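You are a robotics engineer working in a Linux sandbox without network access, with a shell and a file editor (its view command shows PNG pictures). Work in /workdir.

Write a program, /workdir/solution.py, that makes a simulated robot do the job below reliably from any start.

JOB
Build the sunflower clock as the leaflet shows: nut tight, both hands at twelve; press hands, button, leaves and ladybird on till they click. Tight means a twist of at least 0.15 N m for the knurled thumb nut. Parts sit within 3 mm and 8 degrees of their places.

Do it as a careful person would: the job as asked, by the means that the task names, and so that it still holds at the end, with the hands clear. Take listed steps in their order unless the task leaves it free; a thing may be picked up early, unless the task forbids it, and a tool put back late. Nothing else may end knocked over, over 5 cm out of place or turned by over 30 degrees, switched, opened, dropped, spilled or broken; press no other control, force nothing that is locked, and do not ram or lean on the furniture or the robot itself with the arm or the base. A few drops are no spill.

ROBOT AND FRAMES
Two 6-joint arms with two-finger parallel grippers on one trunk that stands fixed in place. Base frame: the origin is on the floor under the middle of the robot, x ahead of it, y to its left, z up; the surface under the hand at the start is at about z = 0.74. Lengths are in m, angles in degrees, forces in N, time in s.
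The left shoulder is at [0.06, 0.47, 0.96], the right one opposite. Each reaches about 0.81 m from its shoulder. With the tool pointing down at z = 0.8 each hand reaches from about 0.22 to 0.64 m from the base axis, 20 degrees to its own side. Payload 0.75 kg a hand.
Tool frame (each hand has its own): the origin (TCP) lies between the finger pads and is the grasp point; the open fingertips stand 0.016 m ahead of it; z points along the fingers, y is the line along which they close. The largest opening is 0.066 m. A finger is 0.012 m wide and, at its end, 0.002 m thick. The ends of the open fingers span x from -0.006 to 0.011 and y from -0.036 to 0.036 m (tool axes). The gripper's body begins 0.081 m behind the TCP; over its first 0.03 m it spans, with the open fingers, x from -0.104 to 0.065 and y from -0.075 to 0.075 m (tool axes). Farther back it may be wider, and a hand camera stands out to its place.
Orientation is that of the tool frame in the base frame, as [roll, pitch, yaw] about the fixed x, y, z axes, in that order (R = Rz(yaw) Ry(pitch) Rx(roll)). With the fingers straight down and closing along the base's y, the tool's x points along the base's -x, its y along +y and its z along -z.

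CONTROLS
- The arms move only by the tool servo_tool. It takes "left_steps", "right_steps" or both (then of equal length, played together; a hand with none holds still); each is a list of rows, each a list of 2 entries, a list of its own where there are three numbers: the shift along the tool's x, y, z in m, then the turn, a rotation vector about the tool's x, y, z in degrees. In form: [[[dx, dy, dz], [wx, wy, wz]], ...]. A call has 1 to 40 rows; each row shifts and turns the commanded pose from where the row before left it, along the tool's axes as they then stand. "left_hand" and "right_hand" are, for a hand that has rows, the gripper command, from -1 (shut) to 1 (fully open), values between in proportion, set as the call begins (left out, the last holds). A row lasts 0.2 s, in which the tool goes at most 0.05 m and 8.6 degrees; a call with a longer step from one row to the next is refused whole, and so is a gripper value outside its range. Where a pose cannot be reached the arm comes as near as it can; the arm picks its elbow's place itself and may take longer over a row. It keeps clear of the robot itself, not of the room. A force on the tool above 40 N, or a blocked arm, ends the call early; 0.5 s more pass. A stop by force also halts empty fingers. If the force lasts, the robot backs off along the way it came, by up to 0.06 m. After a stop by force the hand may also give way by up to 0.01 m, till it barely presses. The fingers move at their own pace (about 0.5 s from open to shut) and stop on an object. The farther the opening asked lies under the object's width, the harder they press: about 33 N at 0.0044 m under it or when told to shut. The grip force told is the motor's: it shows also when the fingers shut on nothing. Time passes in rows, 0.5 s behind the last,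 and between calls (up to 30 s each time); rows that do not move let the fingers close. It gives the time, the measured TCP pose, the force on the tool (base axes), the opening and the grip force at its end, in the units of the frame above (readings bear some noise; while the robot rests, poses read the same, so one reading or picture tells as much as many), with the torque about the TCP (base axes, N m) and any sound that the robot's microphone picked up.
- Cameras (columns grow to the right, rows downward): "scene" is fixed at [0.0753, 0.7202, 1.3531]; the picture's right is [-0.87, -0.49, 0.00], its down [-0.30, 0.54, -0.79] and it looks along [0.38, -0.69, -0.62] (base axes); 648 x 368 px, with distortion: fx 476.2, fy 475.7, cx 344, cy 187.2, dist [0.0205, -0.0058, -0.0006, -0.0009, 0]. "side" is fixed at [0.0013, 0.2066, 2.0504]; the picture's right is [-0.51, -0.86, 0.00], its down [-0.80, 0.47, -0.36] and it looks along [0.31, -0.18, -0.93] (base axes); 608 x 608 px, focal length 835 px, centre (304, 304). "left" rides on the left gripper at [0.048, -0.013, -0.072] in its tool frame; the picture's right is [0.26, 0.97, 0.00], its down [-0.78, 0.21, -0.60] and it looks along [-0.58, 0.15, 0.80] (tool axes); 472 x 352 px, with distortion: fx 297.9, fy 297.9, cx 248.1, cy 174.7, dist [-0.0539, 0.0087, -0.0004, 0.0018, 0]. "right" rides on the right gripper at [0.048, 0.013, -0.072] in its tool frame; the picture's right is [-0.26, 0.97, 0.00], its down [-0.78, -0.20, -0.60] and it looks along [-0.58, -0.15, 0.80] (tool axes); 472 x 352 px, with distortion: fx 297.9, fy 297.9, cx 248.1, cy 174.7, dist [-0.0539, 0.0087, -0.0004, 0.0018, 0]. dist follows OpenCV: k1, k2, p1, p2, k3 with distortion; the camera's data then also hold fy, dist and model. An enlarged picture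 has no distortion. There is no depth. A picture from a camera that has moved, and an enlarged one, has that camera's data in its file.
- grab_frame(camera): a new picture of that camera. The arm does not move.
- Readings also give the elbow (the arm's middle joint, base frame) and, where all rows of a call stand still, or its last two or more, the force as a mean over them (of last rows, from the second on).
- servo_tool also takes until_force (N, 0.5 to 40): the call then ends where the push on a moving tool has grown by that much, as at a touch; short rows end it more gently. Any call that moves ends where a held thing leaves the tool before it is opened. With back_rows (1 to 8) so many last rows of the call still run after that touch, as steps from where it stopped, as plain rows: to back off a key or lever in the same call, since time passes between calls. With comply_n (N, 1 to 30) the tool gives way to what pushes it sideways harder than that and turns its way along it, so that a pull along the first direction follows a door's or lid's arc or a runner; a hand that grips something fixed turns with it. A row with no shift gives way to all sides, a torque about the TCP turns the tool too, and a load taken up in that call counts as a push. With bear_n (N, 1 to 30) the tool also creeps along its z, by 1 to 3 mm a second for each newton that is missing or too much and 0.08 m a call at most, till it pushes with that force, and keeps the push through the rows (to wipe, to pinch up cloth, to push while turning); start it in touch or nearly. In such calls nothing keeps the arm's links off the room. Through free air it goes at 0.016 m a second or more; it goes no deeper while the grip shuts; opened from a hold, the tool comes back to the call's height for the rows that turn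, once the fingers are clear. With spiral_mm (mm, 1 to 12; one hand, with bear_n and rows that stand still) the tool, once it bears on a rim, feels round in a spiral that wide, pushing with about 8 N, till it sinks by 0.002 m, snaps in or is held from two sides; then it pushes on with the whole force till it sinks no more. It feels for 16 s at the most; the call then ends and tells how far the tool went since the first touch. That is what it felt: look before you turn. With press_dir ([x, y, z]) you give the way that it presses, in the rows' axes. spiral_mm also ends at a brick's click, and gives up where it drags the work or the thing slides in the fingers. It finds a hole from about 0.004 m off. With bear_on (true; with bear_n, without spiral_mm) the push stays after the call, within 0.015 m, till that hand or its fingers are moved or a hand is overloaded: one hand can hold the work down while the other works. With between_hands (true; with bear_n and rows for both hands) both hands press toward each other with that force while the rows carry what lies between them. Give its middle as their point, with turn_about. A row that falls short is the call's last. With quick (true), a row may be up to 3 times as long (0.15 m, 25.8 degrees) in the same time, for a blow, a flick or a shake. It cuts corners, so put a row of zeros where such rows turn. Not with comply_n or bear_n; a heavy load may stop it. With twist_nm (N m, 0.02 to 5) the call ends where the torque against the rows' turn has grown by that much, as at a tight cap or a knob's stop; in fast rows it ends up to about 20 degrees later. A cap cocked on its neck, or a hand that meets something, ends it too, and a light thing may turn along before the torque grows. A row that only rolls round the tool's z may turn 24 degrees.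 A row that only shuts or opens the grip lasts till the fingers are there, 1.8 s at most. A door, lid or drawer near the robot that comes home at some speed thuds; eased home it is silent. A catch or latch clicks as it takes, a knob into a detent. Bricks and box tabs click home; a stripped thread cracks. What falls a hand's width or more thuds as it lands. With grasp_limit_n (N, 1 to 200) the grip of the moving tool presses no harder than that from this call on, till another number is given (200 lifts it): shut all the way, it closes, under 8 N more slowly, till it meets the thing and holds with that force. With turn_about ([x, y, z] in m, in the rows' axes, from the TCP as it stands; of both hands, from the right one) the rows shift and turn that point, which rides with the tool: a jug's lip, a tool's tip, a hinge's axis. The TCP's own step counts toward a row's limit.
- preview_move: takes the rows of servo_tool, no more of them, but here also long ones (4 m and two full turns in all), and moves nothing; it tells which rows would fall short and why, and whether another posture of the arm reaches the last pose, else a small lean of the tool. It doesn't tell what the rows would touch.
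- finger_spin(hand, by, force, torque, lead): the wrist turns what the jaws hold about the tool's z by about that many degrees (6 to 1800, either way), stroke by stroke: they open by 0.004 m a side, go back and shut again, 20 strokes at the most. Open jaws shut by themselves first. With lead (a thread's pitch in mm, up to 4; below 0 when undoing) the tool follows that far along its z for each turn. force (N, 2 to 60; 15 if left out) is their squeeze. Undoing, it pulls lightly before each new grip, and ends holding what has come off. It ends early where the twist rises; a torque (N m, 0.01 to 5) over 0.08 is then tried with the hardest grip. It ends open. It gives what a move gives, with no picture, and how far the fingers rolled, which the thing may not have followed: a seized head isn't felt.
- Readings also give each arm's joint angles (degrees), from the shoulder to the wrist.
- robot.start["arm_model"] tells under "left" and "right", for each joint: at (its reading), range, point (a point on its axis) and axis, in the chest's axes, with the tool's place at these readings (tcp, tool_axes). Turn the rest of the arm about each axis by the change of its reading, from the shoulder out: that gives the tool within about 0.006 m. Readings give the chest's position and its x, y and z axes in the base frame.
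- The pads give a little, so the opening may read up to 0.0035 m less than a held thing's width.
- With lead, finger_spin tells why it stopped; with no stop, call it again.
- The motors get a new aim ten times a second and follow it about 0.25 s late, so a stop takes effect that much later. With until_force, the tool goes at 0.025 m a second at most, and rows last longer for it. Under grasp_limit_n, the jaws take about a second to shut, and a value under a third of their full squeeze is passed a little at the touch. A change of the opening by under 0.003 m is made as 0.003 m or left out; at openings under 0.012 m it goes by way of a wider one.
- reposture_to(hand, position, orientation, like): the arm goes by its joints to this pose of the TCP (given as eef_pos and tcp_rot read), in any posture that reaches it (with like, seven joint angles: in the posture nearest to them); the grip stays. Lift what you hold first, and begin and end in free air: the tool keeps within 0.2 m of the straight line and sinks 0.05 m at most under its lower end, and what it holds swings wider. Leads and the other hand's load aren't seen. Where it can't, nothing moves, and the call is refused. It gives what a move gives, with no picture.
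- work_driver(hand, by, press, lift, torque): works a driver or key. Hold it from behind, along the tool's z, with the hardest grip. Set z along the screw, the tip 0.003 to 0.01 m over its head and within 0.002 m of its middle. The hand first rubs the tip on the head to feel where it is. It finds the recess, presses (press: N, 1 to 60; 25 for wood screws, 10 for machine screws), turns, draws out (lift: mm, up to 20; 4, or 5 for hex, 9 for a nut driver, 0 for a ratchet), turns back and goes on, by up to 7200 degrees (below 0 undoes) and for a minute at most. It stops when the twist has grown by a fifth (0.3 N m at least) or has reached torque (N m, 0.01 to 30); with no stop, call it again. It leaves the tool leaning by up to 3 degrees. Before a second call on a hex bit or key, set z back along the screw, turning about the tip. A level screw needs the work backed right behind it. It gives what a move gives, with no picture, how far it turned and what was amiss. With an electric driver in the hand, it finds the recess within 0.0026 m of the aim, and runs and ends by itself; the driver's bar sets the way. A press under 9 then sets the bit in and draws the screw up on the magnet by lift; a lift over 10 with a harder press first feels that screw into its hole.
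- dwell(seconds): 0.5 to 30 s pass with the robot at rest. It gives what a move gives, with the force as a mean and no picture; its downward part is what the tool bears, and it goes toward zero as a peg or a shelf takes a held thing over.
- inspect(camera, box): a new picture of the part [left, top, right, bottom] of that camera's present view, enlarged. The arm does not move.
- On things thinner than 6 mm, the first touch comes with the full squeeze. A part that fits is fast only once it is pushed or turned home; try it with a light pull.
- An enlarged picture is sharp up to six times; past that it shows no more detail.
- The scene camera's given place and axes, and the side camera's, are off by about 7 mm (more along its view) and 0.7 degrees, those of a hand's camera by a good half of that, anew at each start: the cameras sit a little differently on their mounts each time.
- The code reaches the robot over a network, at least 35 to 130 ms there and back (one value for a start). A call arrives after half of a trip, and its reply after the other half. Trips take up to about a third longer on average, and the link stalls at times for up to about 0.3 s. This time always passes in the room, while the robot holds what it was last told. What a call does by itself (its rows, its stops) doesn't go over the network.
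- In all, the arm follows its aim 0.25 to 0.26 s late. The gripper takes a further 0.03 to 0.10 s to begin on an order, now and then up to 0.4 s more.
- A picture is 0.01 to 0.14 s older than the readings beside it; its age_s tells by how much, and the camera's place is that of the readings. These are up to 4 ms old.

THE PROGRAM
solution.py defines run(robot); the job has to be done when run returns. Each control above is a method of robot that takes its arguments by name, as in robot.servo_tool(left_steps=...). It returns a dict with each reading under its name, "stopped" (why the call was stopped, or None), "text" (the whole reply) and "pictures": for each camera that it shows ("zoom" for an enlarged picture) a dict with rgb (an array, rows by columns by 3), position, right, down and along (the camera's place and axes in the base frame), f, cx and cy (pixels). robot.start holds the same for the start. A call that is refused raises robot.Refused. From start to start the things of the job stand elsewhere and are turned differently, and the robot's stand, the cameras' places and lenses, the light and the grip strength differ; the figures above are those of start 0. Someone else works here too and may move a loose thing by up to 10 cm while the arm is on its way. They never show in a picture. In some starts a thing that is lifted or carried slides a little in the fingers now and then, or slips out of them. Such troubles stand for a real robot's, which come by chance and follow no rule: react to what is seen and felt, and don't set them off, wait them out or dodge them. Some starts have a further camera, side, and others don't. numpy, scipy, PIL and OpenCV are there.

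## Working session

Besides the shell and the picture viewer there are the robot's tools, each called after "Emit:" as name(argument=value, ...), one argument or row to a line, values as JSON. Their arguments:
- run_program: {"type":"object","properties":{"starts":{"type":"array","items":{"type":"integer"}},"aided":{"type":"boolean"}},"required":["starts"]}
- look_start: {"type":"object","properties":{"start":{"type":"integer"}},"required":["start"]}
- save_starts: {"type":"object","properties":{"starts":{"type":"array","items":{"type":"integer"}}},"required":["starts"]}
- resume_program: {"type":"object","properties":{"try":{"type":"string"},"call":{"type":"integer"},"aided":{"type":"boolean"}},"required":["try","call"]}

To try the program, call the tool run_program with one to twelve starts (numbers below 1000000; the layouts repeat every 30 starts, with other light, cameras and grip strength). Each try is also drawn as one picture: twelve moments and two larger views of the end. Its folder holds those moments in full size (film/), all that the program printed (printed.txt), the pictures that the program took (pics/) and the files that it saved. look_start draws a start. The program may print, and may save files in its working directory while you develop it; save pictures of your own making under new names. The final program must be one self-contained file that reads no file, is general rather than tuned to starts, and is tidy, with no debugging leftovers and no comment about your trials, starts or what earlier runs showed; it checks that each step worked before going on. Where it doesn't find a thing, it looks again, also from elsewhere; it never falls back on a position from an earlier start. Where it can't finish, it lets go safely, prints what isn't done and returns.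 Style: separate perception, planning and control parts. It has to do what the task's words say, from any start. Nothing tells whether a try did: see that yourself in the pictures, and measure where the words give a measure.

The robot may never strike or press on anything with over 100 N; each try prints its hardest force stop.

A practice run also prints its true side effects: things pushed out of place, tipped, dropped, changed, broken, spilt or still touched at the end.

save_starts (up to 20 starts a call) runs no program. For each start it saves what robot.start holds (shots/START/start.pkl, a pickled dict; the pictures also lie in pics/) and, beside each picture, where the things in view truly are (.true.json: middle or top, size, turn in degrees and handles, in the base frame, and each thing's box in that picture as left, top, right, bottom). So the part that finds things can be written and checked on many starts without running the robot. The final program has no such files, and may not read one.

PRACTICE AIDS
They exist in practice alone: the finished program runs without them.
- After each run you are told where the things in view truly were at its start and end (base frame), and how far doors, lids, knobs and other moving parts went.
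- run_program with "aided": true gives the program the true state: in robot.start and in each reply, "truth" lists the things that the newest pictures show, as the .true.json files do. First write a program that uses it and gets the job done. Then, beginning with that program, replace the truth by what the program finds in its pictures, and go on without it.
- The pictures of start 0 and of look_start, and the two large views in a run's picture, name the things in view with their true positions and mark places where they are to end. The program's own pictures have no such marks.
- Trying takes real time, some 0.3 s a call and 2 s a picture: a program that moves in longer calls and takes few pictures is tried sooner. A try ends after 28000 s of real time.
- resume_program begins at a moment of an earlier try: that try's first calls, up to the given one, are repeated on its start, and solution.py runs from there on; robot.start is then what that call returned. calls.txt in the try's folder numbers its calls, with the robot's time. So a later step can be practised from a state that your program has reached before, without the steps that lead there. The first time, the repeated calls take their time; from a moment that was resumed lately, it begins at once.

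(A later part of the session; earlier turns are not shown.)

```bash
cd /workdir; cat src/25_scene*
```

```text
# =============================================================================
# Perception: what is where
# =============================================================================

class Part(Body):
    """A part of the kit. Its frame rides on nothing while it lies loose, else on a hand or on the stalk."""
    NOWHERE = pose_of((0, 0, -1))

    def __init__(self, kind):
        super().__init__(kind.solids, Frame(self.NOWHERE))
        self.kind = kind
        self.certainty = 0.0

    @property
    def pose(self):
        return self.frame.world()

    @property
    def loose(self):
        return self.frame.parent is None

    @property
    def seated(self):
        return self.frame.anchor is not None

    def forget(self):
        self.frame.attach(None)
        self.frame.local, self.certainty = self.NOWHERE, 0.0

    def lay_flat(self):
        self.frame.attach(None)
        self.frame.local = flat_pose(*self.pose[:2, 3], TABLE_Z, yaw_of(self.pose))

    def on_post(self, height):
        """Its pose on the stalk at that height, if it is centred and level."""
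        return flat_pose(*self.kind.seat_pose()[:2, 3], height, yaw_of(self.frame.local))


@dataclass
class Sighting:
    """Where a hand saw a part that lay on the table."""
    arm: object
    joints: np.ndarray
    part: Part
    relative: np.ndarray    # the part's pose in the tool's frame
    certainty: float

    def pose(self, bias):
        return self.arm.kinematics.pose(self.joints + bias) @ self.relative

    def place(self):
        """The pose on the table that lies on the line of sight."""
        pose = self.pose(self.arm.bias)
        eye = apply(pose @ inverse(self.relative), self.arm.camera.local[:3, 3])
        point = eye + (pose[:3, 3] - eye) * (TABLE_Z - eye[2]) / (pose[2, 3] - eye[2])
        return flat_pose(*point[:2], TABLE_Z, yaw_of(pose))


def joint_biases(arms, sightings):
    """How far each joint's reading is off, so that all sightings of a part have it flat on the table, at one place."""
    parts = list(dict.fromkeys(sighting.part for sighting in sightings))
    noise = np.r_[1.5, 1.5, 1, 0.5, 0.5, 0.3] * np.repeat([MM, DEG], 3)

    def residuals(values):
        biases, places = dict(zip(arms, values[:12].reshape(2, 6))), dict(zip(parts, values[12:].reshape(-1, 3)))
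        misses = []
        for sighting in sightings:
            pose, (x, y, yaw) = sighting.pose(biases[sighting.arm]), places[sighting.part]
            misses.append(np.r_[pose[:3, 3] - (x, y, TABLE_Z), pose[:2, 2], wrap(yaw_of(pose) - yaw, 30 * DEG)] / noise)
        return np.r_[np.ravel(misses), values[:12] / np.radians(np.tile([2, 1, 2, 3, 3, 4], 2))]

    values = np.r_[arms[0].bias, arms[1].bias, np.ravel([(*p.pose[:2, 3], yaw_of(p.pose)) for p in parts])]
    for loss in ('soft_l1', 'cauchy'):
        values = least_squares(residuals, values, loss=loss, f_scale=1.5, x_scale=0.01, max_nfev=15).x
    return values[:12].reshape(2, 6)


def surroundings(parts, margin):
    hull = np.vstack([part.world_hull() for part in parts])
    return np.vstack([hull + margin * heading(angle) for angle in np.arange(4) * np.pi / 2])


def lying(shift, turn_by):
    """The slack of a thing that lies flat."""
    return [shift, shift, 1e-3, 1e-3, 1e-3, turn_by]


def floating(shift, turn_by):
    return [shift] * 3 + [turn_by] * 3


TOOL_SLACK = floating(1.5, 0.4)
SEAT_SLACK = [0.3, 0.3, 0.1, 0.1, 0.1, 1]


class Scene:
    """The parts and the other things on the table, as the hands' cameras show them."""

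    def __init__(self, arms):
        self.arms = arms
        self.parts = {kind: Part(kind) for kind in KIT}
        self.stalk = self.parts[STALK]
        self.table_colours = {}
        self.sightings, self.glances = [], []
        self.biases_known = False
        self.strangers = np.zeros((0, 2))

    def known(self):
        return [part for part in self.parts.values() if part.certainty]

    def hiders(self):
        return [*self.known(), *(body for arm in self.arms for body in arm.bodies)]

    def riding(self, frame):
        return [part for part in self.parts.values() if part.frame.parent is frame]

    def group(self, part):
        """The part and what is seated on it."""
        return [part, *(rider for rider in self.riding(part.frame) if rider.seated)]

    def colour_view(self, arm, view):
        if arm not in self.table_colours:
            self.table_colours[arm] = table_colour(view)
        return ColourView(view, self.table_colours[arm])

    def calibrate(self, arm, slack):
        """Finds how the camera sits on the hand from where it sees the fingers."""
        fingers = list(arm.fingers.values())
        view = arm.picture()
        fit = Fit([view], [fingers], self.hiders(), {arm.camera: floating(slack, 0.1 * slack)})
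        if slack > 1:
            fit.catch(0.012, 0).refine((20, 12, 8))
        return fit.refine((5, 3, 2)).keep(0.75)

    # -- finding things -----------------------------------------------------------------------------------------------

    def forget_loose(self):
        self.sightings, self.glances = [], []
        for part in self.parts.values():
            if part.loose:
                part.forget()

    def spot(self, arm):
        """Looks for the loose parts in what the hand's camera shows now, and keeps the likeliest place of each."""
        colours = self.colour_view(arm, arm.picture())
        self.glances.append((arm, arm.joints, colours))
        for part in sorted(self.parts.values(), key=lambda part: -part.radius):
            look = CLOCK if self.riding(part.frame) else part.kind
            for pose in colours.candidates(look)[:3] if part.loose else ():
                wanted = self.is_landmark(part) and norm(pose[:3, 3] - part.pose[:3, 3]) < 0.05
                if (wanted or part.certainty < 0.85) and not self.taken(pose[:3, 3], part):
                    self.examine(arm, part, pose, look.colours)

    def is_landmark(self, part):
        """Whether sightings of the part are to tell the joints' biases."""
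        return part.radius > 0.05 and not self.biases_known

    def taken(self, point, asker):
        """Whether a surely known part covers that point of the table."""
        return any(norm(apply(part.pose, part.kind.skin)[:, :2] - point[:2]).min() < 6 * MM for part in self.known()
                   if part.certainty > 0.75 and self.stalk not in (part, asker) and part is not asker)

    def examine(self, arm, part, pose, colours):
        """Takes the part to lie near that pose, if an enlarged picture bears that out better than its last place."""
        before, group = part.frame.local, self.group(part)
        part.frame.local = pose
        view = arm.picture(surroundings(group, 0.015))
        hiders = [*{*self.hiders(), *group}]
        slack = {part.frame: [10, 10, 6, 3, 3, 10] if self.is_landmark(part) else [10, 10, 1, 0.2, 0.2, 10]}
        Fit([view], [group], hiders, slack).catch(0.012 * min(len(group), 2)).refine((14, 10, 6, 4))
        trials, found = [], part.pose
        for other in (np.eye(4), *(part.kind.lookalikes if len(group) == 1 else RING.lookalikes)):
            part.frame.local = found @ other
            fit = Fit([view], [group], hiders, {part.frame: lying(3, 3)}).refine((6, 3))
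            trials.append((fit.agreement(group), part.pose))
        part.frame.local = max(trials, key=lambda trial: trial[0])[1]
        fit = Fit([view], [group], hiders, slack).refine((4, 2))
        shown = fit.support(group, view)[1] / max(sum(len(Outline(view, body, group).points) for body in group), 1)
        colour = self.colour_view(arm, view).share(part, colours, hiders)
        certainty = fit.agreement(group) * min(1, 0.3 + shown) * min(1, 0.4 + colour)
        relative, part.frame.local = inverse(arm.pose) @ part.pose, before
        if certainty > 0.5:
            self.add(Sighting(arm, arm.joints, part, relative, certainty))

    def add(self, sighting):
        """Places each part by its best sighting, with the joints' biases that fit the landmarks best."""
        self.sightings.append(sighting)
        self.place_sighted()
        sure = [seen for seen in self.sightings if self.is_landmark(seen.part) and seen.certainty > 0.7
                and norm(seen.place()[:3, 3] - seen.part.pose[:3, 3]) < 0.05]
        if any(seen is sighting for seen in sure):
            for arm, bias in zip(self.arms, joint_biases(self.arms, sure)):
                arm.reset(bias)
            self.place_sighted()

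    def place_sighted(self):
        for sighting in sorted(self.sightings, key=lambda sighting: sighting.certainty):
            sighting.part.frame.local, sighting.part.certainty = sighting.place(), sighting.certainty

    def map_strangers(self):
        """Notes where coloured things stand that are no part of the kit."""
        vivid, bare = np.zeros(MAP_SHAPE, bool), np.zeros(MAP_SHAPE, bool)
        while self.glances:
            arm, joints, colours = self.glances.pop()
            colours.view.frame = Frame(arm.kinematics.pose(joints + arm.bias) @ arm.camera.local)
            mask = 1 - colours.mask(PLAIN)
            _, blobs = cv2.connectedComponents(mask)
            pixels = colours.view.project(np.vstack([apply(p.pose, p.kind.skin) for p in self.known()]))
            columns, rows = np.round(pixels[colours.view.inside(pixels)]).astype(int).T
            mask[np.isin(blobs, blobs[rows, columns])] = 0
            vivid |= cv2.morphologyEx(colours.from_above(mask, 0), cv2.MORPH_OPEN, disc_mask(5 * MM)) > 0
            bare |= cv2.erode(colours.from_above(colours.mask(['table']), 0), disc_mask(8 * MM)) > 0
        self.strangers = MAP_CORNER + np.argwhere((vivid & ~bare)[::3, ::3])[:, ::-1] * 3 * CELL

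    # -- measuring things that are about where they are expected ------------------------------------------------------

    def sight(self, arm, part, doubt, slack=None):
        """Measures a resting part, which may be that far off, and the hand's pose with it."""
        if part.frame.parent is self.stalk.frame:
            return self.sight(arm, self.stalk, doubt) and self.find_on_post([arm], part)
        group = self.group(part)
        view = arm.picture(surroundings(group, doubt + 5 * MM))
        slacks = {part.frame: slack or lying(doubt / MM, 3), arm.tool: TOOL_SLACK}
        return Fit([view], [group], self.hiders(), slacks).solve(doubt, 8 * DEG).keep(0.5 if len(group) == 1 else 0.45)

    def sight_held(self, arm, part, doubt):
        """Measures how a part sits in the hand."""
        group = self.group(part)
        view = arm.picture(surroundings(group, doubt + 3 * MM))
        slack = {part.frame: floating(doubt / MM, 1.5 * doubt / MM)}
        return Fit([view], [group], self.hiders(), slack).solve(doubt, 8 * DEG).keep()

    def watch(self, arms, part, slack, guesses=()):
        """Measures a part against the clock, from the hand that handles it and maybe from the side.

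        Returns the hands whose pictures bear the result out.
        """
        if self.stalk.loose:
            self.stalk.lay_flat()
        clock = [built for built in self.group(self.stalk) if built is not part]
        post = self.stalk.pose @ part.kind.seat_pose()
        around = apply(post, np.c_[circle(0.032, 8), np.zeros(8)])
        near = [point + offset for point in (post[:3, 3], part.pose[:3, 3]) for offset in (-0.015 * UP, 0.02 * UP)]
        crops = np.vstack([around, around - 0.02 * UP, surroundings([part], 3 * MM)]), np.vstack([around, near])
        views = {arm: arm.picture(crop) for arm, crop in zip(arms, crops)}
        slacks = {**{built.frame: SEAT_SLACK for built in clock}, **{arm.tool: TOOL_SLACK for arm in arms},
                  self.stalk.frame: [1, 1, 0.2, 0.3, 0.3, 0.7], part.frame: slack}
        starts = [{part.frame: guess} for guess in guesses]
        for witnesses in dict.fromkeys([tuple(arms), *zip(arms)]):
            fit = Fit([views[arm] for arm in witnesses], [[part], clock], self.hiders(), slacks)
            if fit.solve(5 * MM, starts=starts).keep(0.45):
                return witnesses
        return ()

    def find_on_post(self, arms, part):
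        """Measures a part that is left on its post, where it rests on its seat or is caught above that."""
        last, anchor = part.frame.local, part.frame.anchor
        part.frame.local = part.frame.anchor = part.on_post(part.kind.rest * MM)
        guesses = [last, *(part.on_post(gate * MM) for gate in part.kind.gates[1:])]
        witnesses = self.watch(arms, part, [0.5, 0.5, 10, 3, 3, 3], guesses)
        part.frame.anchor = anchor
        if not witnesses:
            part.frame.local = last
        return witnesses
```

```bash
cd /workdir; cat src/35_plan*; cat dev/hook.py
```

```text
# =============================================================================
# Planning: grips, places and ways
# =============================================================================

@dataclass
class Move:
    """One arm takes a part and sets it down at the goal, a pose on the table or on the stalk."""
    cost: float
    arm: object
    pinch: Pinch
    hold: np.ndarray        # the tool's pose in the part's frame
    goal: np.ndarray = None


def hold_of(pinch, tilt):
    """The tool's pose in the part's frame; a tilt leans the camera's side down, which lengthens the reach."""
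    over = flat_pose(*np.array([pinch.x, pinch.y, pinch.z]) * MM, pinch.bearing * DEG)
    lean = pose_of(np.sin(tilt * DEG) * np.array([-4, 0, 5]) * MM, turn((0, tilt * DEG, 0)))
    return over @ lean @ HANGING @ pose_of(-FINGERTIPS)


def opening_for(pinch):
    return (pinch.width + (11 if pinch.width > 45 else 18)) * MM


def footprint(kind, pose):
    return apply(pose, kind.rim)


def bulk(pose):
    """Points spread over the body and the wrist of a hand at that pose."""
    body = itertools.product(np.linspace(-104, 66, 6), np.linspace(-75, 75, 5), (-81, -130))
    return apply(pose, np.array([*body, *box_corners((-40, 40), (-40, 40), (-40, -170, -210))]) * MM)


def clock_footprint(pose, waiting=LADYBIRD):
    """The table that the clock covers by the time that the waiting part is built in."""
    spread = [kind for kind in (RING, LEAVES) if kind is RING or STEPS.index(kind) < STEPS.index(waiting)]
    return np.vstack([footprint(STALK, pose)] + [footprint(kind, pose @ kind.seat_pose()) for kind in spread])


def room_map(point_sets):
    """For each cell of the table, how far it is from the nearest of the points."""
    free = np.ones(MAP_SHAPE, np.uint8)
    for points in point_sets:
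        free[cells_of(points)] = 0
    return cv2.distanceTransform(free, cv2.DIST_L2, 5) * CELL


def shortfall(value, wanted, step):
    return (np.maximum(wanted - value, 0) / step) ** 2


def cheapest(moves):
    return min((move for move in moves if np.isfinite(move.cost)), key=lambda move: move.cost, default=None)


class Planner:
    """Chooses where the clock is built, which hand takes a part and how, and where parts wait.

    It only uses the table within the outline of where the kit lay at first, and takes a leaning card to stand
    right behind that.
    """
    FINGERS = {side: (finger_shape(side), finger_root(side)) for side in (-1, 1)}
    EASY_REACH, FAR_REACH = 0.54, 0.57
    STRANGER_HEIGHTS = (0.02, 0.04, 0.06)
    CLOCK_MARGIN = 16 * MM
    DECK_FRONT, DECK_TOP = 0.165, 0.88

    def __init__(self, scene):
        self.scene, self.arms = scene, scene.arms
        points = np.vstack([footprint(part.kind, part.pose)[:, :2] for part in scene.known()])
        self.area = ConvexHull(points).equations
        ys = np.arange(-0.45, 0.6, 0.015)
        far = self.area[self.area[:, 0] > 0.7]
        xs = (-(np.outer(ys, far[:, 1]) + far[:, 2]) / far[:, 0]).min(1).clip(0.55, points[:, 0].max()) + 0.025
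        self.card = np.vstack([np.c_[xs + 0.5 * h, ys, np.full(len(ys), TABLE_Z + h)] for h in np.arange(0, 0.27, 0.02)])
        self.stem_side = 1 if scene.parts[LEAVES].pose[1, 3] >= 0 else -1
        self.site = scene.stalk.pose

    # -- what a pose costs ------------------------------------------------------------------------------------------

    def obstacles(self, without=None, riders=False):
        """Points on all that stands about but one part, and but what rides on that unless asked for."""
        strangers = self.scene.strangers
        columns = [np.c_[strangers, np.full(len(strangers), TABLE_Z + h)] for h in self.STRANGER_HEIGHTS]
        left_out = [without, *(self.scene.riding(without.frame) if without and not riders else ())]
        parts = [footprint(part.kind, part.pose) for part in self.scene.known() if part not in left_out]
        return np.vstack([self.card, *columns, *parts])

    def clearance(self, pose, opening, obstacles):
        """How far the hand at that pose stays from the obstacles, and its body from the table and the robot's deck."""
        points = apply(inverse(pose), obstacles[norm(obstacles - pose[:3, 3]) < 0.2])
        gaps = [apply(pose, block.corners)[:, 2] - TABLE_Z + 5 * MM for block in (PALM, CAMERA_HOUSING)]
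        gaps += [block.distance(points) for block in (PALM, CAMERA_HOUSING)]
        corners = np.vstack([apply(pose, PALM.corners), pose[:3, 3] - [0.045, 0, 0]])
        gaps.append(np.maximum(corners[:, 0] - self.DECK_FRONT, corners[:, 2] - self.DECK_TOP))
        for side, blocks in self.FINGERS.items():
            gaps += [block.distance(points - [0, side * opening / 2, 0]) for block in blocks]
        return np.concatenate(gaps).min()

    @staticmethod
    def strain(arm, pose):
        """Grows as the arm nears the end of its reach or has to roll its forearm."""
        joints = arm.kinematics.rough_posture(pose) - arm.bias * [0, 1, 1, 0, 0, 0]
        leeway = arm.kinematics.leeway(joints)
        sideways = abs(pose[:3, 2] @ heading(bearing_of(pose[:3, 3] - arm.kinematics.shoulder) + np.pi / 2))
        roll = np.arctan2(sideways, abs(np.sin(joints[4])) + 0.1)
        if leeway < -1 * DEG or roll > 55 * DEG:
            return np.inf
        return shortfall(leeway, 15 * DEG, 6 * DEG) + shortfall(leeway, 5 * DEG, 2 * DEG) + (roll / (40 * DEG)) ** 2

    def cost(self, arm, pose, opening, obstacles):
        strain = self.strain(arm, pose)
        if np.isinf(strain):
            return strain
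        clearance = self.clearance(pose, opening, obstacles)
        return strain + shortfall(clearance, 14 * MM, 8 * MM) + shortfall(clearance, 3 * MM, 2 * MM)

    def grips(self, part, tilts):
        """The ways to take the part, the best first."""
        obstacles, moves = self.obstacles(part, riders=True), []
        probes = footprint(part.kind, part.pose)[::len(part.kind.rim) // 12]
        hiders = [other for other in self.scene.known() if other not in self.scene.group(part)]
        for arm, pinch, tilt in itertools.product(self.arms, part.kind.pinches, tilts):
            hold = hold_of(pinch, tilt)
            cost = self.cost(arm, part.pose @ hold, opening_for(pinch), obstacles) + (tilt / 25) ** 2 + pinch.cost
            if np.isfinite(cost):
                unseen = hidden(probes, apply(part.pose @ hold, arm.camera.local[:3, 3]), hiders).mean()
                moves.append(Move(cost + 4 * unseen, arm, pinch, hold))
        return sorted(moves, key=lambda move: move.cost)

    def transfer(self, part, goals, tilts):
        """The best way to bring the part to one of the goals with a single grip."""
        obstacles, grips, moves = self.obstacles(part), self.grips(part, tilts), []
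        for arm in self.arms:
            for grip in [grip for grip in grips if grip.arm is arm][:1 if part.kind.period == 0 else None]:
                moves += [replace(grip, goal=goal, cost=grip.cost + self.cost(
                    arm, goal @ grip.hold, grip.pinch.width * MM + 6 * MM, obstacles)) for goal in goals]
        return cheapest(moves)

    def mounting(self, part):
        """The best way to take the part and put it on the stalk."""
        seat = self.scene.stalk.pose @ part.kind.seat_pose()
        goals = [seat @ flat_pose(0, 0, 0, angle * DEG) for angle in range(0, 360, part.kind.period or 15)]
        return self.transfer(part, goals, (0, 12, 22) if part.kind in (RING, DIAL) else (0,))

    # -- places on the table ----------------------------------------------------------------------------------------

    def overhang(self, points):
        return (points[..., :2] @ self.area[:, :2].T + self.area[:, 2]).max((-1, -2))

    def waiting(self):
        return [part for part in self.scene.known() if part.loose and part is not self.scene.stalk]

    @staticmethod
    def gap(part, points):
        return look_up(room_map([points]), footprint(part.kind, part.pose)).min()

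    def awkwardness(self, pose):
        """Small where both hands reach straight down on the shaft, and the hand on the leaves' side along the stem."""
        reach = max(self.reaches(pose, NUT).values())
        stem = self.stem_side * wrap(yaw_of(pose) - np.pi / 2)
        stem_end = apply(pose, (0, STEM_END.y * MM, 0))
        return (shortfall(-reach, -0.53, 0.02) + (wrap(stem - 103 * DEG) / (7 * DEG)) ** 2
                + shortfall(stem_end[0], 0.28, 0.01))

    def reaches(self, site, kind):
        """How far each arm has to reach for the part's place on a clock that lies there."""
        seat = apply(site, np.array(kind.seat or (0, 0, 0)) * MM)
        return {arm: norm((seat - arm.kinematics.shoulder)[:2]) for arm in self.arms}

    def stalk_is_handy(self, kind):
        """Whether the stalk lies well for that step. After the nut, one hand's reach is enough."""
        if STEPS.index(kind) > STEPS.index(NUT):
            return min(self.reaches(self.scene.stalk.pose, kind).values()) < self.FAR_REACH
        return self.awkwardness(self.scene.stalk.pose) < 5

    def choose_site(self):
        """Where the stalk is to lie: handy, and with few parts in the way."""
        rooms = {part: room_map([footprint(part.kind, part.pose)]) for part in self.waiting()}
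        strangers = room_map([self.scene.strangers])

        def cost(pose):
            moved = sum(1 + (part.radius / 0.05) ** 2 for part, room in rooms.items()
                        if look_up(room, clock_footprint(pose, part.kind)).min() < self.CLOCK_MARGIN)
            return (self.awkwardness(pose) + moved + shortfall(-self.overhang(footprint(STALK, pose)), -5 * MM, 7 * MM)
                    + shortfall(look_up(strangers, clock_footprint(pose)).min(), 0.03, 5 * MM))

        sites = [flat_pose(x, y, TABLE_Z, self.stem_side * stem * DEG + np.pi / 2) for x in np.arange(0.28, 0.395, 0.01)
                 for y in np.arange(-0.05, 0.055, 0.01) for stem in (98, 103, 108)]
        self.site = min((site for site in sites if self.awkwardness(site) < 1.5), key=cost)

    def builders(self, kind):
        """The arms that reach the part's place on the clock."""
        reaches = self.reaches(self.site, kind)
        return [arm for arm in self.arms if reaches[arm] < max(min(reaches.values()), self.FAR_REACH) + MM]

    def parking(self, part, reserved=(), may_displace=False):
        """The best way to set the part down at a free place, from which it can be built in or is nearer to that."""
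        kind, others = part.kind, [other for other in self.scene.known() if other not in self.scene.group(part)]
        small = [other for other in others if may_displace and other.radius < 0.04 and other.loose]
        kept = [footprint(other.kind, other.pose) for other in others if other not in small]
        room = room_map([*kept, self.scene.strangers, *reserved])
        if kind is not STALK:
            room = np.minimum(room, room_map([clock_footprint(self.site, kind)]) - self.CLOCK_MARGIN + 5 * MM)
        small_rooms = [room_map([footprint(other.kind, other.pose)]) for other in small]
        places = np.array([(x, y, TABLE_Z) for x in np.arange(0.2, 0.65, 0.012) for y in np.arange(-0.35, 0.5, 0.012)])
        places = places[self.overhang(places[:, None]) < 0]
        outline = kind.rim[::max(1, len(kind.rim) // 150)]
        pinches = np.array([(pinch.x, pinch.y, 0) for pinch in kind.pinches]) * MM
        wanted = 0.012 if part.radius > 0.05 else 0.028
        grips, obstacles, moves = self.grips(part, (0, 15, 25, 33, 40, 46, 52)), self.obstacles(part), []
        for arm in self.arms:
            shoulder = arm.kinematics.shoulder
            for grip in [grip for grip in grips if grip.arm is arm][:5]:
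                for spin in (0,) if kind.period == 0 else (0, -25, 25):
                    yaws = (yaw_of(part.pose) + spin * DEG + np.arctan2(*(places - shoulder).T[1::-1])
                            - bearing_of(part.pose[:3, 3] - shoulder))
                    turns = Rotation.from_rotvec(np.outer(yaws, UP)).as_matrix()
                    points, fingertips, wrists = (places[:, None] + np.einsum('nij,kj->nki', turns, local) for local in (
                        outline, pinches, [grip.hold[:3, 3] - arm.kinematics.lengths[2] * grip.hold[:3, 2]]))
                    reach = np.min([norm((fingertips - builder.kinematics.shoulder)[..., :2]).min(1)
                                    for builder in self.builders(kind)], axis=0)
                    gap = look_up(room, points).min(1)
                    costs = (np.maximum(reach - self.EASY_REACH, 0) / 0.01 + shortfall(gap, wanted, 8 * MM)
                             + np.where(gap < 6 * MM, np.inf, 0) + shortfall(-self.overhang(points), 0, 6 * MM)
                             + sum(2.0 * (look_up(other, points).min(1) < wanted) for other in small_rooms)
                             + norm(places - part.pose[:3, 3]) / 0.1)
                    stretch = norm(wrists[:, 0] - shoulder)
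                    ranks = costs + shortfall(-stretch, -0.55, 0.015) + shortfall(stretch, 0.3, 0.03)
                    for best in np.argsort(ranks)[:4]:
                        goal = pose_of(places[best], turns[best])
                        cost = self.cost(arm, goal @ grip.hold, opening_for(grip.pinch), obstacles)
                        moves.append(replace(grip, goal=goal, cost=grip.cost + costs[best] + cost))
        return cheapest(moves)

    # -- ways -------------------------------------------------------------------------------------------------------

    def way(self, arm, goal, load=None):
        """Joint angles that go up, across and down to the goal, as low as is clear of everything."""
        obstacles = np.vstack([self.obstacles(load), *(bulk(other.pose) for other in self.arms if other is not arm)])
        carried = load and Block(apply(load.frame.local, load.hull) / MM)
        low_points = np.vstack([FINGERTIPS[None]] + ([carried.corners] if load else []))

        def raised(pose, height):
            return shifted(pose, UP * max(0, TABLE_Z + height - apply(pose, low_points)[:, 2].min()))

        def clearance(joints):
            pose = arm.true_pose(joints)
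            gap = self.clearance(pose, arm.gap, obstacles)
            return min(gap, carried.distance(apply(inverse(pose), obstacles)).min()) if load else gap

        options = []
        for height, timing in itertools.product((0.045, 0.075, 0.135) if load else (0.135,), (1, 0.35, 3)):
            rise, above = arm.line(raised(arm.pose, height)), raised(goal, height)
            first, last = rise[-1], arm.joints_for(above)
            across = []
            for share in np.linspace(0, 1, int(np.abs((last - first) / [1, 1, 2, 3, 3, 3]).max() / (4 * DEG)) + 2)[1:]:
                joints = first + (last - first) * np.r_[[share] * 5, share ** timing]
                pose = arm.true_pose(joints)
                level = (1 - share) * arm.true_pose(first)[2, 3] + share * above[2, 3]
                across.append(arm.joints_for(shifted(pose, UP * (level - pose[2, 3])), joints))
            gap = min(clearance(joints) for joints in across)
            options.append((min(gap, 15 * MM), -len(options), rise + across + arm.line(goal, across[-1])))
            if gap >= 15 * MM:
                break
        return max(options)[2]

    def lookout(self, arm, target, busy):
        """A pose from which the camera sees the target from the side, clear of the other hand at its busy poses."""
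        obstacles = np.vstack([self.obstacles(), *map(bulk, busy)])
        hiders = [body for body in self.scene.hiders() if body not in arm.bodies]
        probes = target + np.c_[circle(0.012, 8), np.zeros(8)]
        options = []
        for swing, distance, dip in itertools.product(range(-45, 46, 15), (0.29, 0.32, 0.35), (20, 28)):
            toward = heading(bearing_of(arm.kinematics.shoulder - target) + swing * DEG)
            rotation = turn(UP * bearing_of(toward)) @ turn((0, 20 * DEG, 0)) @ HANGING[:3, :3]
            camera = target + distance * (np.cos(dip * DEG) * toward + np.sin(dip * DEG) * UP)
            pose = pose_of(camera - rotation @ (arm.camera.local[:3, 3] * [1, 0, 1]), rotation)
            cramped = shortfall(self.clearance(pose, FULL_OPENING, obstacles), 30 * MM, 10 * MM)
            options.append(Move(self.strain(arm, pose) + cramped + 3 * hidden(probes, camera, hiders).mean()
                                + (swing / 45) ** 2 + (distance - 0.29) / 0.05 + (dip - 20) / 8, arm, None, None, pose))
        return cheapest(options).goal

    @staticmethod
    def viewpoint(arm, x, y, z, inward=0, tilt=-10):
        """A pose that faces ahead or so many degrees inward, with y counted toward the arm's own side."""
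        side = np.sign(arm.kinematics.shoulder[1])
        return flat_pose(x, side * y, z, np.pi - side * inward * DEG) @ pose_of(rotation=turn((0, tilt * DEG, 0))) @ HANGING


# ---- development hook ----
import os, pickle, time, sys, traceback
np.set_printoptions(precision=2, suppress=True, linewidth=220)
class Dev:
    calls = 0; truth = {}; log = None; images = 0; job = None; overlays = True; shots = None
def note(*words):
    print(f'[{Dev.calls}]', *[f'{w:.2f}' if isinstance(w, float) else w for w in words], file=Dev.log, flush=True)
class Spy:
    def __init__(self, robot):
        self.robot = robot; self.start = robot.start; self.Refused = robot.Refused; self.absorb(robot.start)
    def absorb(self, r):
        for t in r.get('truth') or []: Dev.truth[t['name']] = dict(t, call=Dev.calls)
    def __getattr__(self, name):
        def call(**kw):
            Dev.calls += 1
            r = getattr(self.robot, name)(**kw); self.absorb(r)
            if name == 'inspect' and Dev.shots is not None:
                Dev.shots.append(dict(r['pictures']['zoom'], rgb=cv2.imencode('.png', r['pictures']['zoom']['rgb'])[1]))
            if name not in ('inspect', 'grab_frame'):
                side = kw.get('hand') or ('left' if 'left_steps' in kw else 'right')
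                opts = {k: (round(v, 2) if isinstance(v, float) else v) for k, v in kw.items() if 'steps' not in k}
                extra = [l for l in r['text'].split('\n') if not l.startswith(('left_', 'right_', 'clock', 'chest', 'left joints', 'right joints'))]
                note('  .', name[:6], side[0], len(kw.get(side + '_steps', [])), opts or '', 't', r.get('clock'), 'F', r.get(side + '_contact_force'),
                     r.get(side + '_mean force', ''), 'M', r.get(side + '_moment'), 'gap', r.get(side + '_finger_gap') * 1e3, 'STOP ' + r['stopped'] if r['stopped'] else '', ' | '.join(extra))
            return r
        return call
def _picture(fit, label):
    return np.hstack([draw(v, fit.outlines, 1, f'{Dev.calls} {label} ' + ' '.join(f'{fit.support(g, v)[0]:.2f}' for g in fit.groups)) for v in fit.views])
def _overlay(fit, label):
    Dev.images += 1
    if Dev.overlays: cv2.imwrite(f'ov/{Dev.calls:04d}_{Dev.images:04d}_{label}.jpg', _picture(fit, label), [1, 88])
_keep = Fit.keep
def _spy_keep(self, *a, **k):
    names = '+'.join(g[0].kind.name.split()[0] if hasattr(g[0], 'kind') else 'f' for g in self.groups)
    label = sys._getframe(1).f_code.co_name + '_' + names
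    _overlay(self, label); shares = ' '.join(f'{self.support(g, v)[0]:.2f}' for v in self.views for g in self.groups)
    kept = _keep(self, *a, **k)
    note('  ~' if kept else '  ? FAILED', label, shares, 'tries', getattr(self, 'rounds', 0))
    return kept
Fit.keep = _spy_keep
_refine = Fit.refine
def _spy_refine(self, *a):
    self.rounds = getattr(self, 'rounds', 0) + 1
    return _refine(self, *a)
Fit.refine = _spy_refine
def _traced(cls, name):
    f = getattr(cls, name)
    def g(self, *a, **k):
        words = [x.kind.name if isinstance(x, Part) else x.name if isinstance(x, Kind) else x.side if isinstance(x, Arm) else
                 f'{x.arm.side} tilt {np.arccos(-x.hold[2, 2]) / DEG:.0f} cost {x.cost:.1f}' if isinstance(x, Move) else '' for x in a]
        note('>>', name, *words)
        try: return f(self, *a, **k)
        except Setback as e:
            if not hasattr(e, 'told'): note('!! setback', name, e); e.told = True
            raise
    setattr(cls, name, g)
_follow = Arm.follow; MOVES = []
def _spy_follow(self, path, pace=1.0, free=True):
    b, c = self.joints.copy(), self.command.copy(); ran = _follow(self, path, pace, free)
    MOVES.append(dict(call=Dev.calls, side=self.side, before=b, c0=c, path=np.array(path), command=self.command.copy(), after=self.joints.copy(), free=free, ran=ran, pace=pace, lead=self.lead.copy()))
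    return ran
Arm.follow = _spy_follow
def compare(job, kinds=None):
    for name, t in Dev.truth.items():
        if name in KINDS and (kinds is None or KINDS[name] in kinds):
            p = job.scene.parts.get(KINDS[name])
            if p is None: note('   missing', name); continue
            d = step_between(truth_pose(t), p.pose) / U; per = p.kind.period
            note('   ', name, f'cert {p.certainty:.2f}', (p.pose[:3, 3] - truth_pose(t)[:3, 3]) / MM, f'{wrap(d[5], per) if per else 0:.1f}', 'at', t['call'], t['centre'], t['foot_top_z'], 'tilt', t['tilt'])
import io
def dumps(thing):
    solids = {id(k.solids): i for i, k in enumerate(KIT)}
    class P(pickle.Pickler):
        def persistent_id(self, o):
            if isinstance(o, Kind): return ('kind', KIT.index(o))
            if isinstance(o, list) and id(o) in solids: return ('solids', solids[id(o)])
            if isinstance(o, Spy) or type(o).__name__ == 'Replay': return ('robot', 0)
            if isinstance(o, ColourView): return ('none', 0)
            if isinstance(o, type) and o.__name__ == 'Refused': return ('refused', 0)
            if isinstance(o, dict) and 'clock' in o and 'text' in o: return ('reply', repr({k: v for k, v in o.items() if k in ('stopped', 'text')}))
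            if isinstance(o, type) and globals().get(o.__name__) is o and o.__module__ == Job.__module__: return ('class', o.__name__)
        def reducer_override(self, o):
            if type(o).__module__ == Job.__module__ and not isinstance(o, type) and not callable(o): return (object.__new__, (type(o),), o.__dict__)
            return NotImplemented
    f = io.BytesIO(); P(f).dump(thing); return f.getvalue()
def loads(data, robot):
    class Q(pickle.Unpickler):
        def persistent_load(self, k):
            return {'kind': lambda: KIT[k[1]], 'solids': lambda: KIT[k[1]].solids, 'robot': lambda: robot, 'none': lambda: None, 'refused': lambda: robot.Refused, 'reply': lambda: eval(k[1]), 'class': lambda: globals()[k[1]]}[k[0]]()
    return Q(io.BytesIO(data)).load()
def checkpoint(job, name):
    open(f'state_{Dev.calls:04d}_{name}.pkl', 'wb').write(dumps(job))
def restore(path, robot):
    Dev.calls = int(os.path.basename(path).split('_')[1])
    return loads(open(path, 'rb').read(), robot)
def _recorded(name):
    f = getattr(Scene, name)
    def g(self, *a, **k):
        if Dev.shots is not None: return f(self, *a, **k)
        state = dumps((self, a, k)); Dev.shots = []; first = Dev.calls + 1
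        try: return f(self, *a, **k)
        finally:
            what = next((x.kind.name.split()[0] for x in a if isinstance(x, Part)), '')
            pickle.dump((name, state, Dev.shots, dict(Dev.truth)), open(f'rec/{first:04d}_{name}_{what}.pkl', 'wb')); Dev.shots = None
    setattr(Scene, name, g)
def _after(cls, name, fn):
    f = getattr(cls, name)
    def g(self, *a, **k):
        try: return f(self, *a, **k)
        finally: fn(self, *a)
    setattr(cls, name, g)
def true_state(job):
    job.handler.arms[0].robot.grab_frame(camera='scene')
    T = {KINDS[n]: t for n, t in Dev.truth.items() if n in KINDS}
    if STALK not in T: return
    S = truth_pose(T[STALK]); note('   truth stalk', S[:3, 3] / MM, yaw_of(S) / DEG, 'tilt', T[STALK]['tilt'], 'mine', job.scene.stalk.pose[:3, 3] / MM, yaw_of(job.scene.stalk.pose) / DEG)
    for k in STEPS:
        if k in T:
            r = inverse(S) @ truth_pose(T[k]); p = job.scene.parts[k]
            if r[2, 3] > 5 * MM or T[k]['tilt'] > 3 or not p.loose:
                if k is Dev.current or Dev.current is None: note('   truth', k.name, r[:3, 3] / MM, f'{yaw_of(r) / DEG:.1f}', 'tilt', T[k]['tilt'], 'age', Dev.calls - T[k]['call'], 'mine', p.frame.local[:3, 3] / MM, f'{yaw_of(p.frame.local) / DEG:.1f} {tilt_of(p.frame.local) / DEG:.1f}')
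def _stepped(job, kind):
    Dev.current = kind
    if Dev.truth: true_state(job)
    if sys.exc_info()[0] is None:
        checkpoint(job, kind.name.split()[0] + ('_tight' if kind is NUT and job.tight else ''))
def _surveyed(h):
    if Dev.truth: h.arms[0].robot.grab_frame(camera='scene')
    words = []
    for k, p in h.scene.parts.items():
        t = next((t for n, t in Dev.truth.items() if KINDS.get(n) is k), None)
        if p.loose: words.append(f'{k.name[:4]} {p.certainty:.2f}' + (f'/{norm((p.pose - truth_pose(t))[:3, 3]) / MM:.0f}' if t else ''))
    note('   found', *words, 'offsets', *[np.degrees(a.bias).round(1) for a in h.arms])
def run(robot):
    os.makedirs('ov', exist_ok=True); os.makedirs('rec', exist_ok=True); Dev.log = open('log.txt', 'w'); t0 = time.time()
    for cls, names in ((Handler, 'survey take set_down relay place_stalk let_go'), (Job, 'step'), (Fitting, 'post_observer lower release'), (Tightening, 'stroke')):
        for name in names.split(): _traced(cls, name)
    _after(Job, 'step', _stepped); _after(Handler, 'survey', _surveyed)
    _after(Fitting, 'look', lambda f: note('   at', (f.offset() / U).round(1), f'h {f.height() / MM:.1f}', 'corr', *[(step_between(a.tool.anchor, a.pose) / U).round(1) for a in (f.arm, f.observer)]))
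    _after(Fitting, 'pass_gate', lambda f, g: note(f'   gate {g / MM:.0f} end'))
    _after(Arm, 'settle', lambda a, goal, point, *t: note('   settled', ((apply(a.pose, point) - apply(goal, point)) / MM).round(1), f'{norm(turn_vector(inverse(goal) @ a.pose)) / DEG:.1f}'))
    _after(Arm, 'feel', lambda a, *t: note('   felt'))
    _after(Scene, 'find_on_post', lambda s, arms, p: note('   on post', (p.frame.local[:3, 3] / MM).round(1), f'yaw {yaw_of(p.frame.local) / DEG:.1f} tilt {tilt_of(p.frame.local) / DEG:.1f}'))
    _after(Tightening, 'look', lambda t: note('   nut', (t.nut.frame.local[:3, 3] / MM).round(1), 'tool', (step_between(t.round_nut(yaw_of(t.turner.pose @ HANGING)), t.turner.pose) / U).round(1)))
    _after(Handler, 'check_hold', lambda h, arm, part: note('   hold', (step_between(inverse(h.origins[part].hold), part.frame.local) / U).round(1), f'gap {arm.gap / MM:.1f}'))
    for name in ('sight', 'sight_held', 'spot', 'watch', 'calibrate', 'review'):
        if hasattr(Scene, name): _recorded(name)
    try: experiment(Spy(robot))
    except Exception:
        note(traceback.format_exc()); print(traceback.format_exc()[-150:])
    pickle.dump(MOVES, open('moves.pkl', 'wb'))
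    print('calls', Dev.calls, 'real', round(time.time() - t0), 'cpu', round(time.process_time()))
Dev.current = None
```

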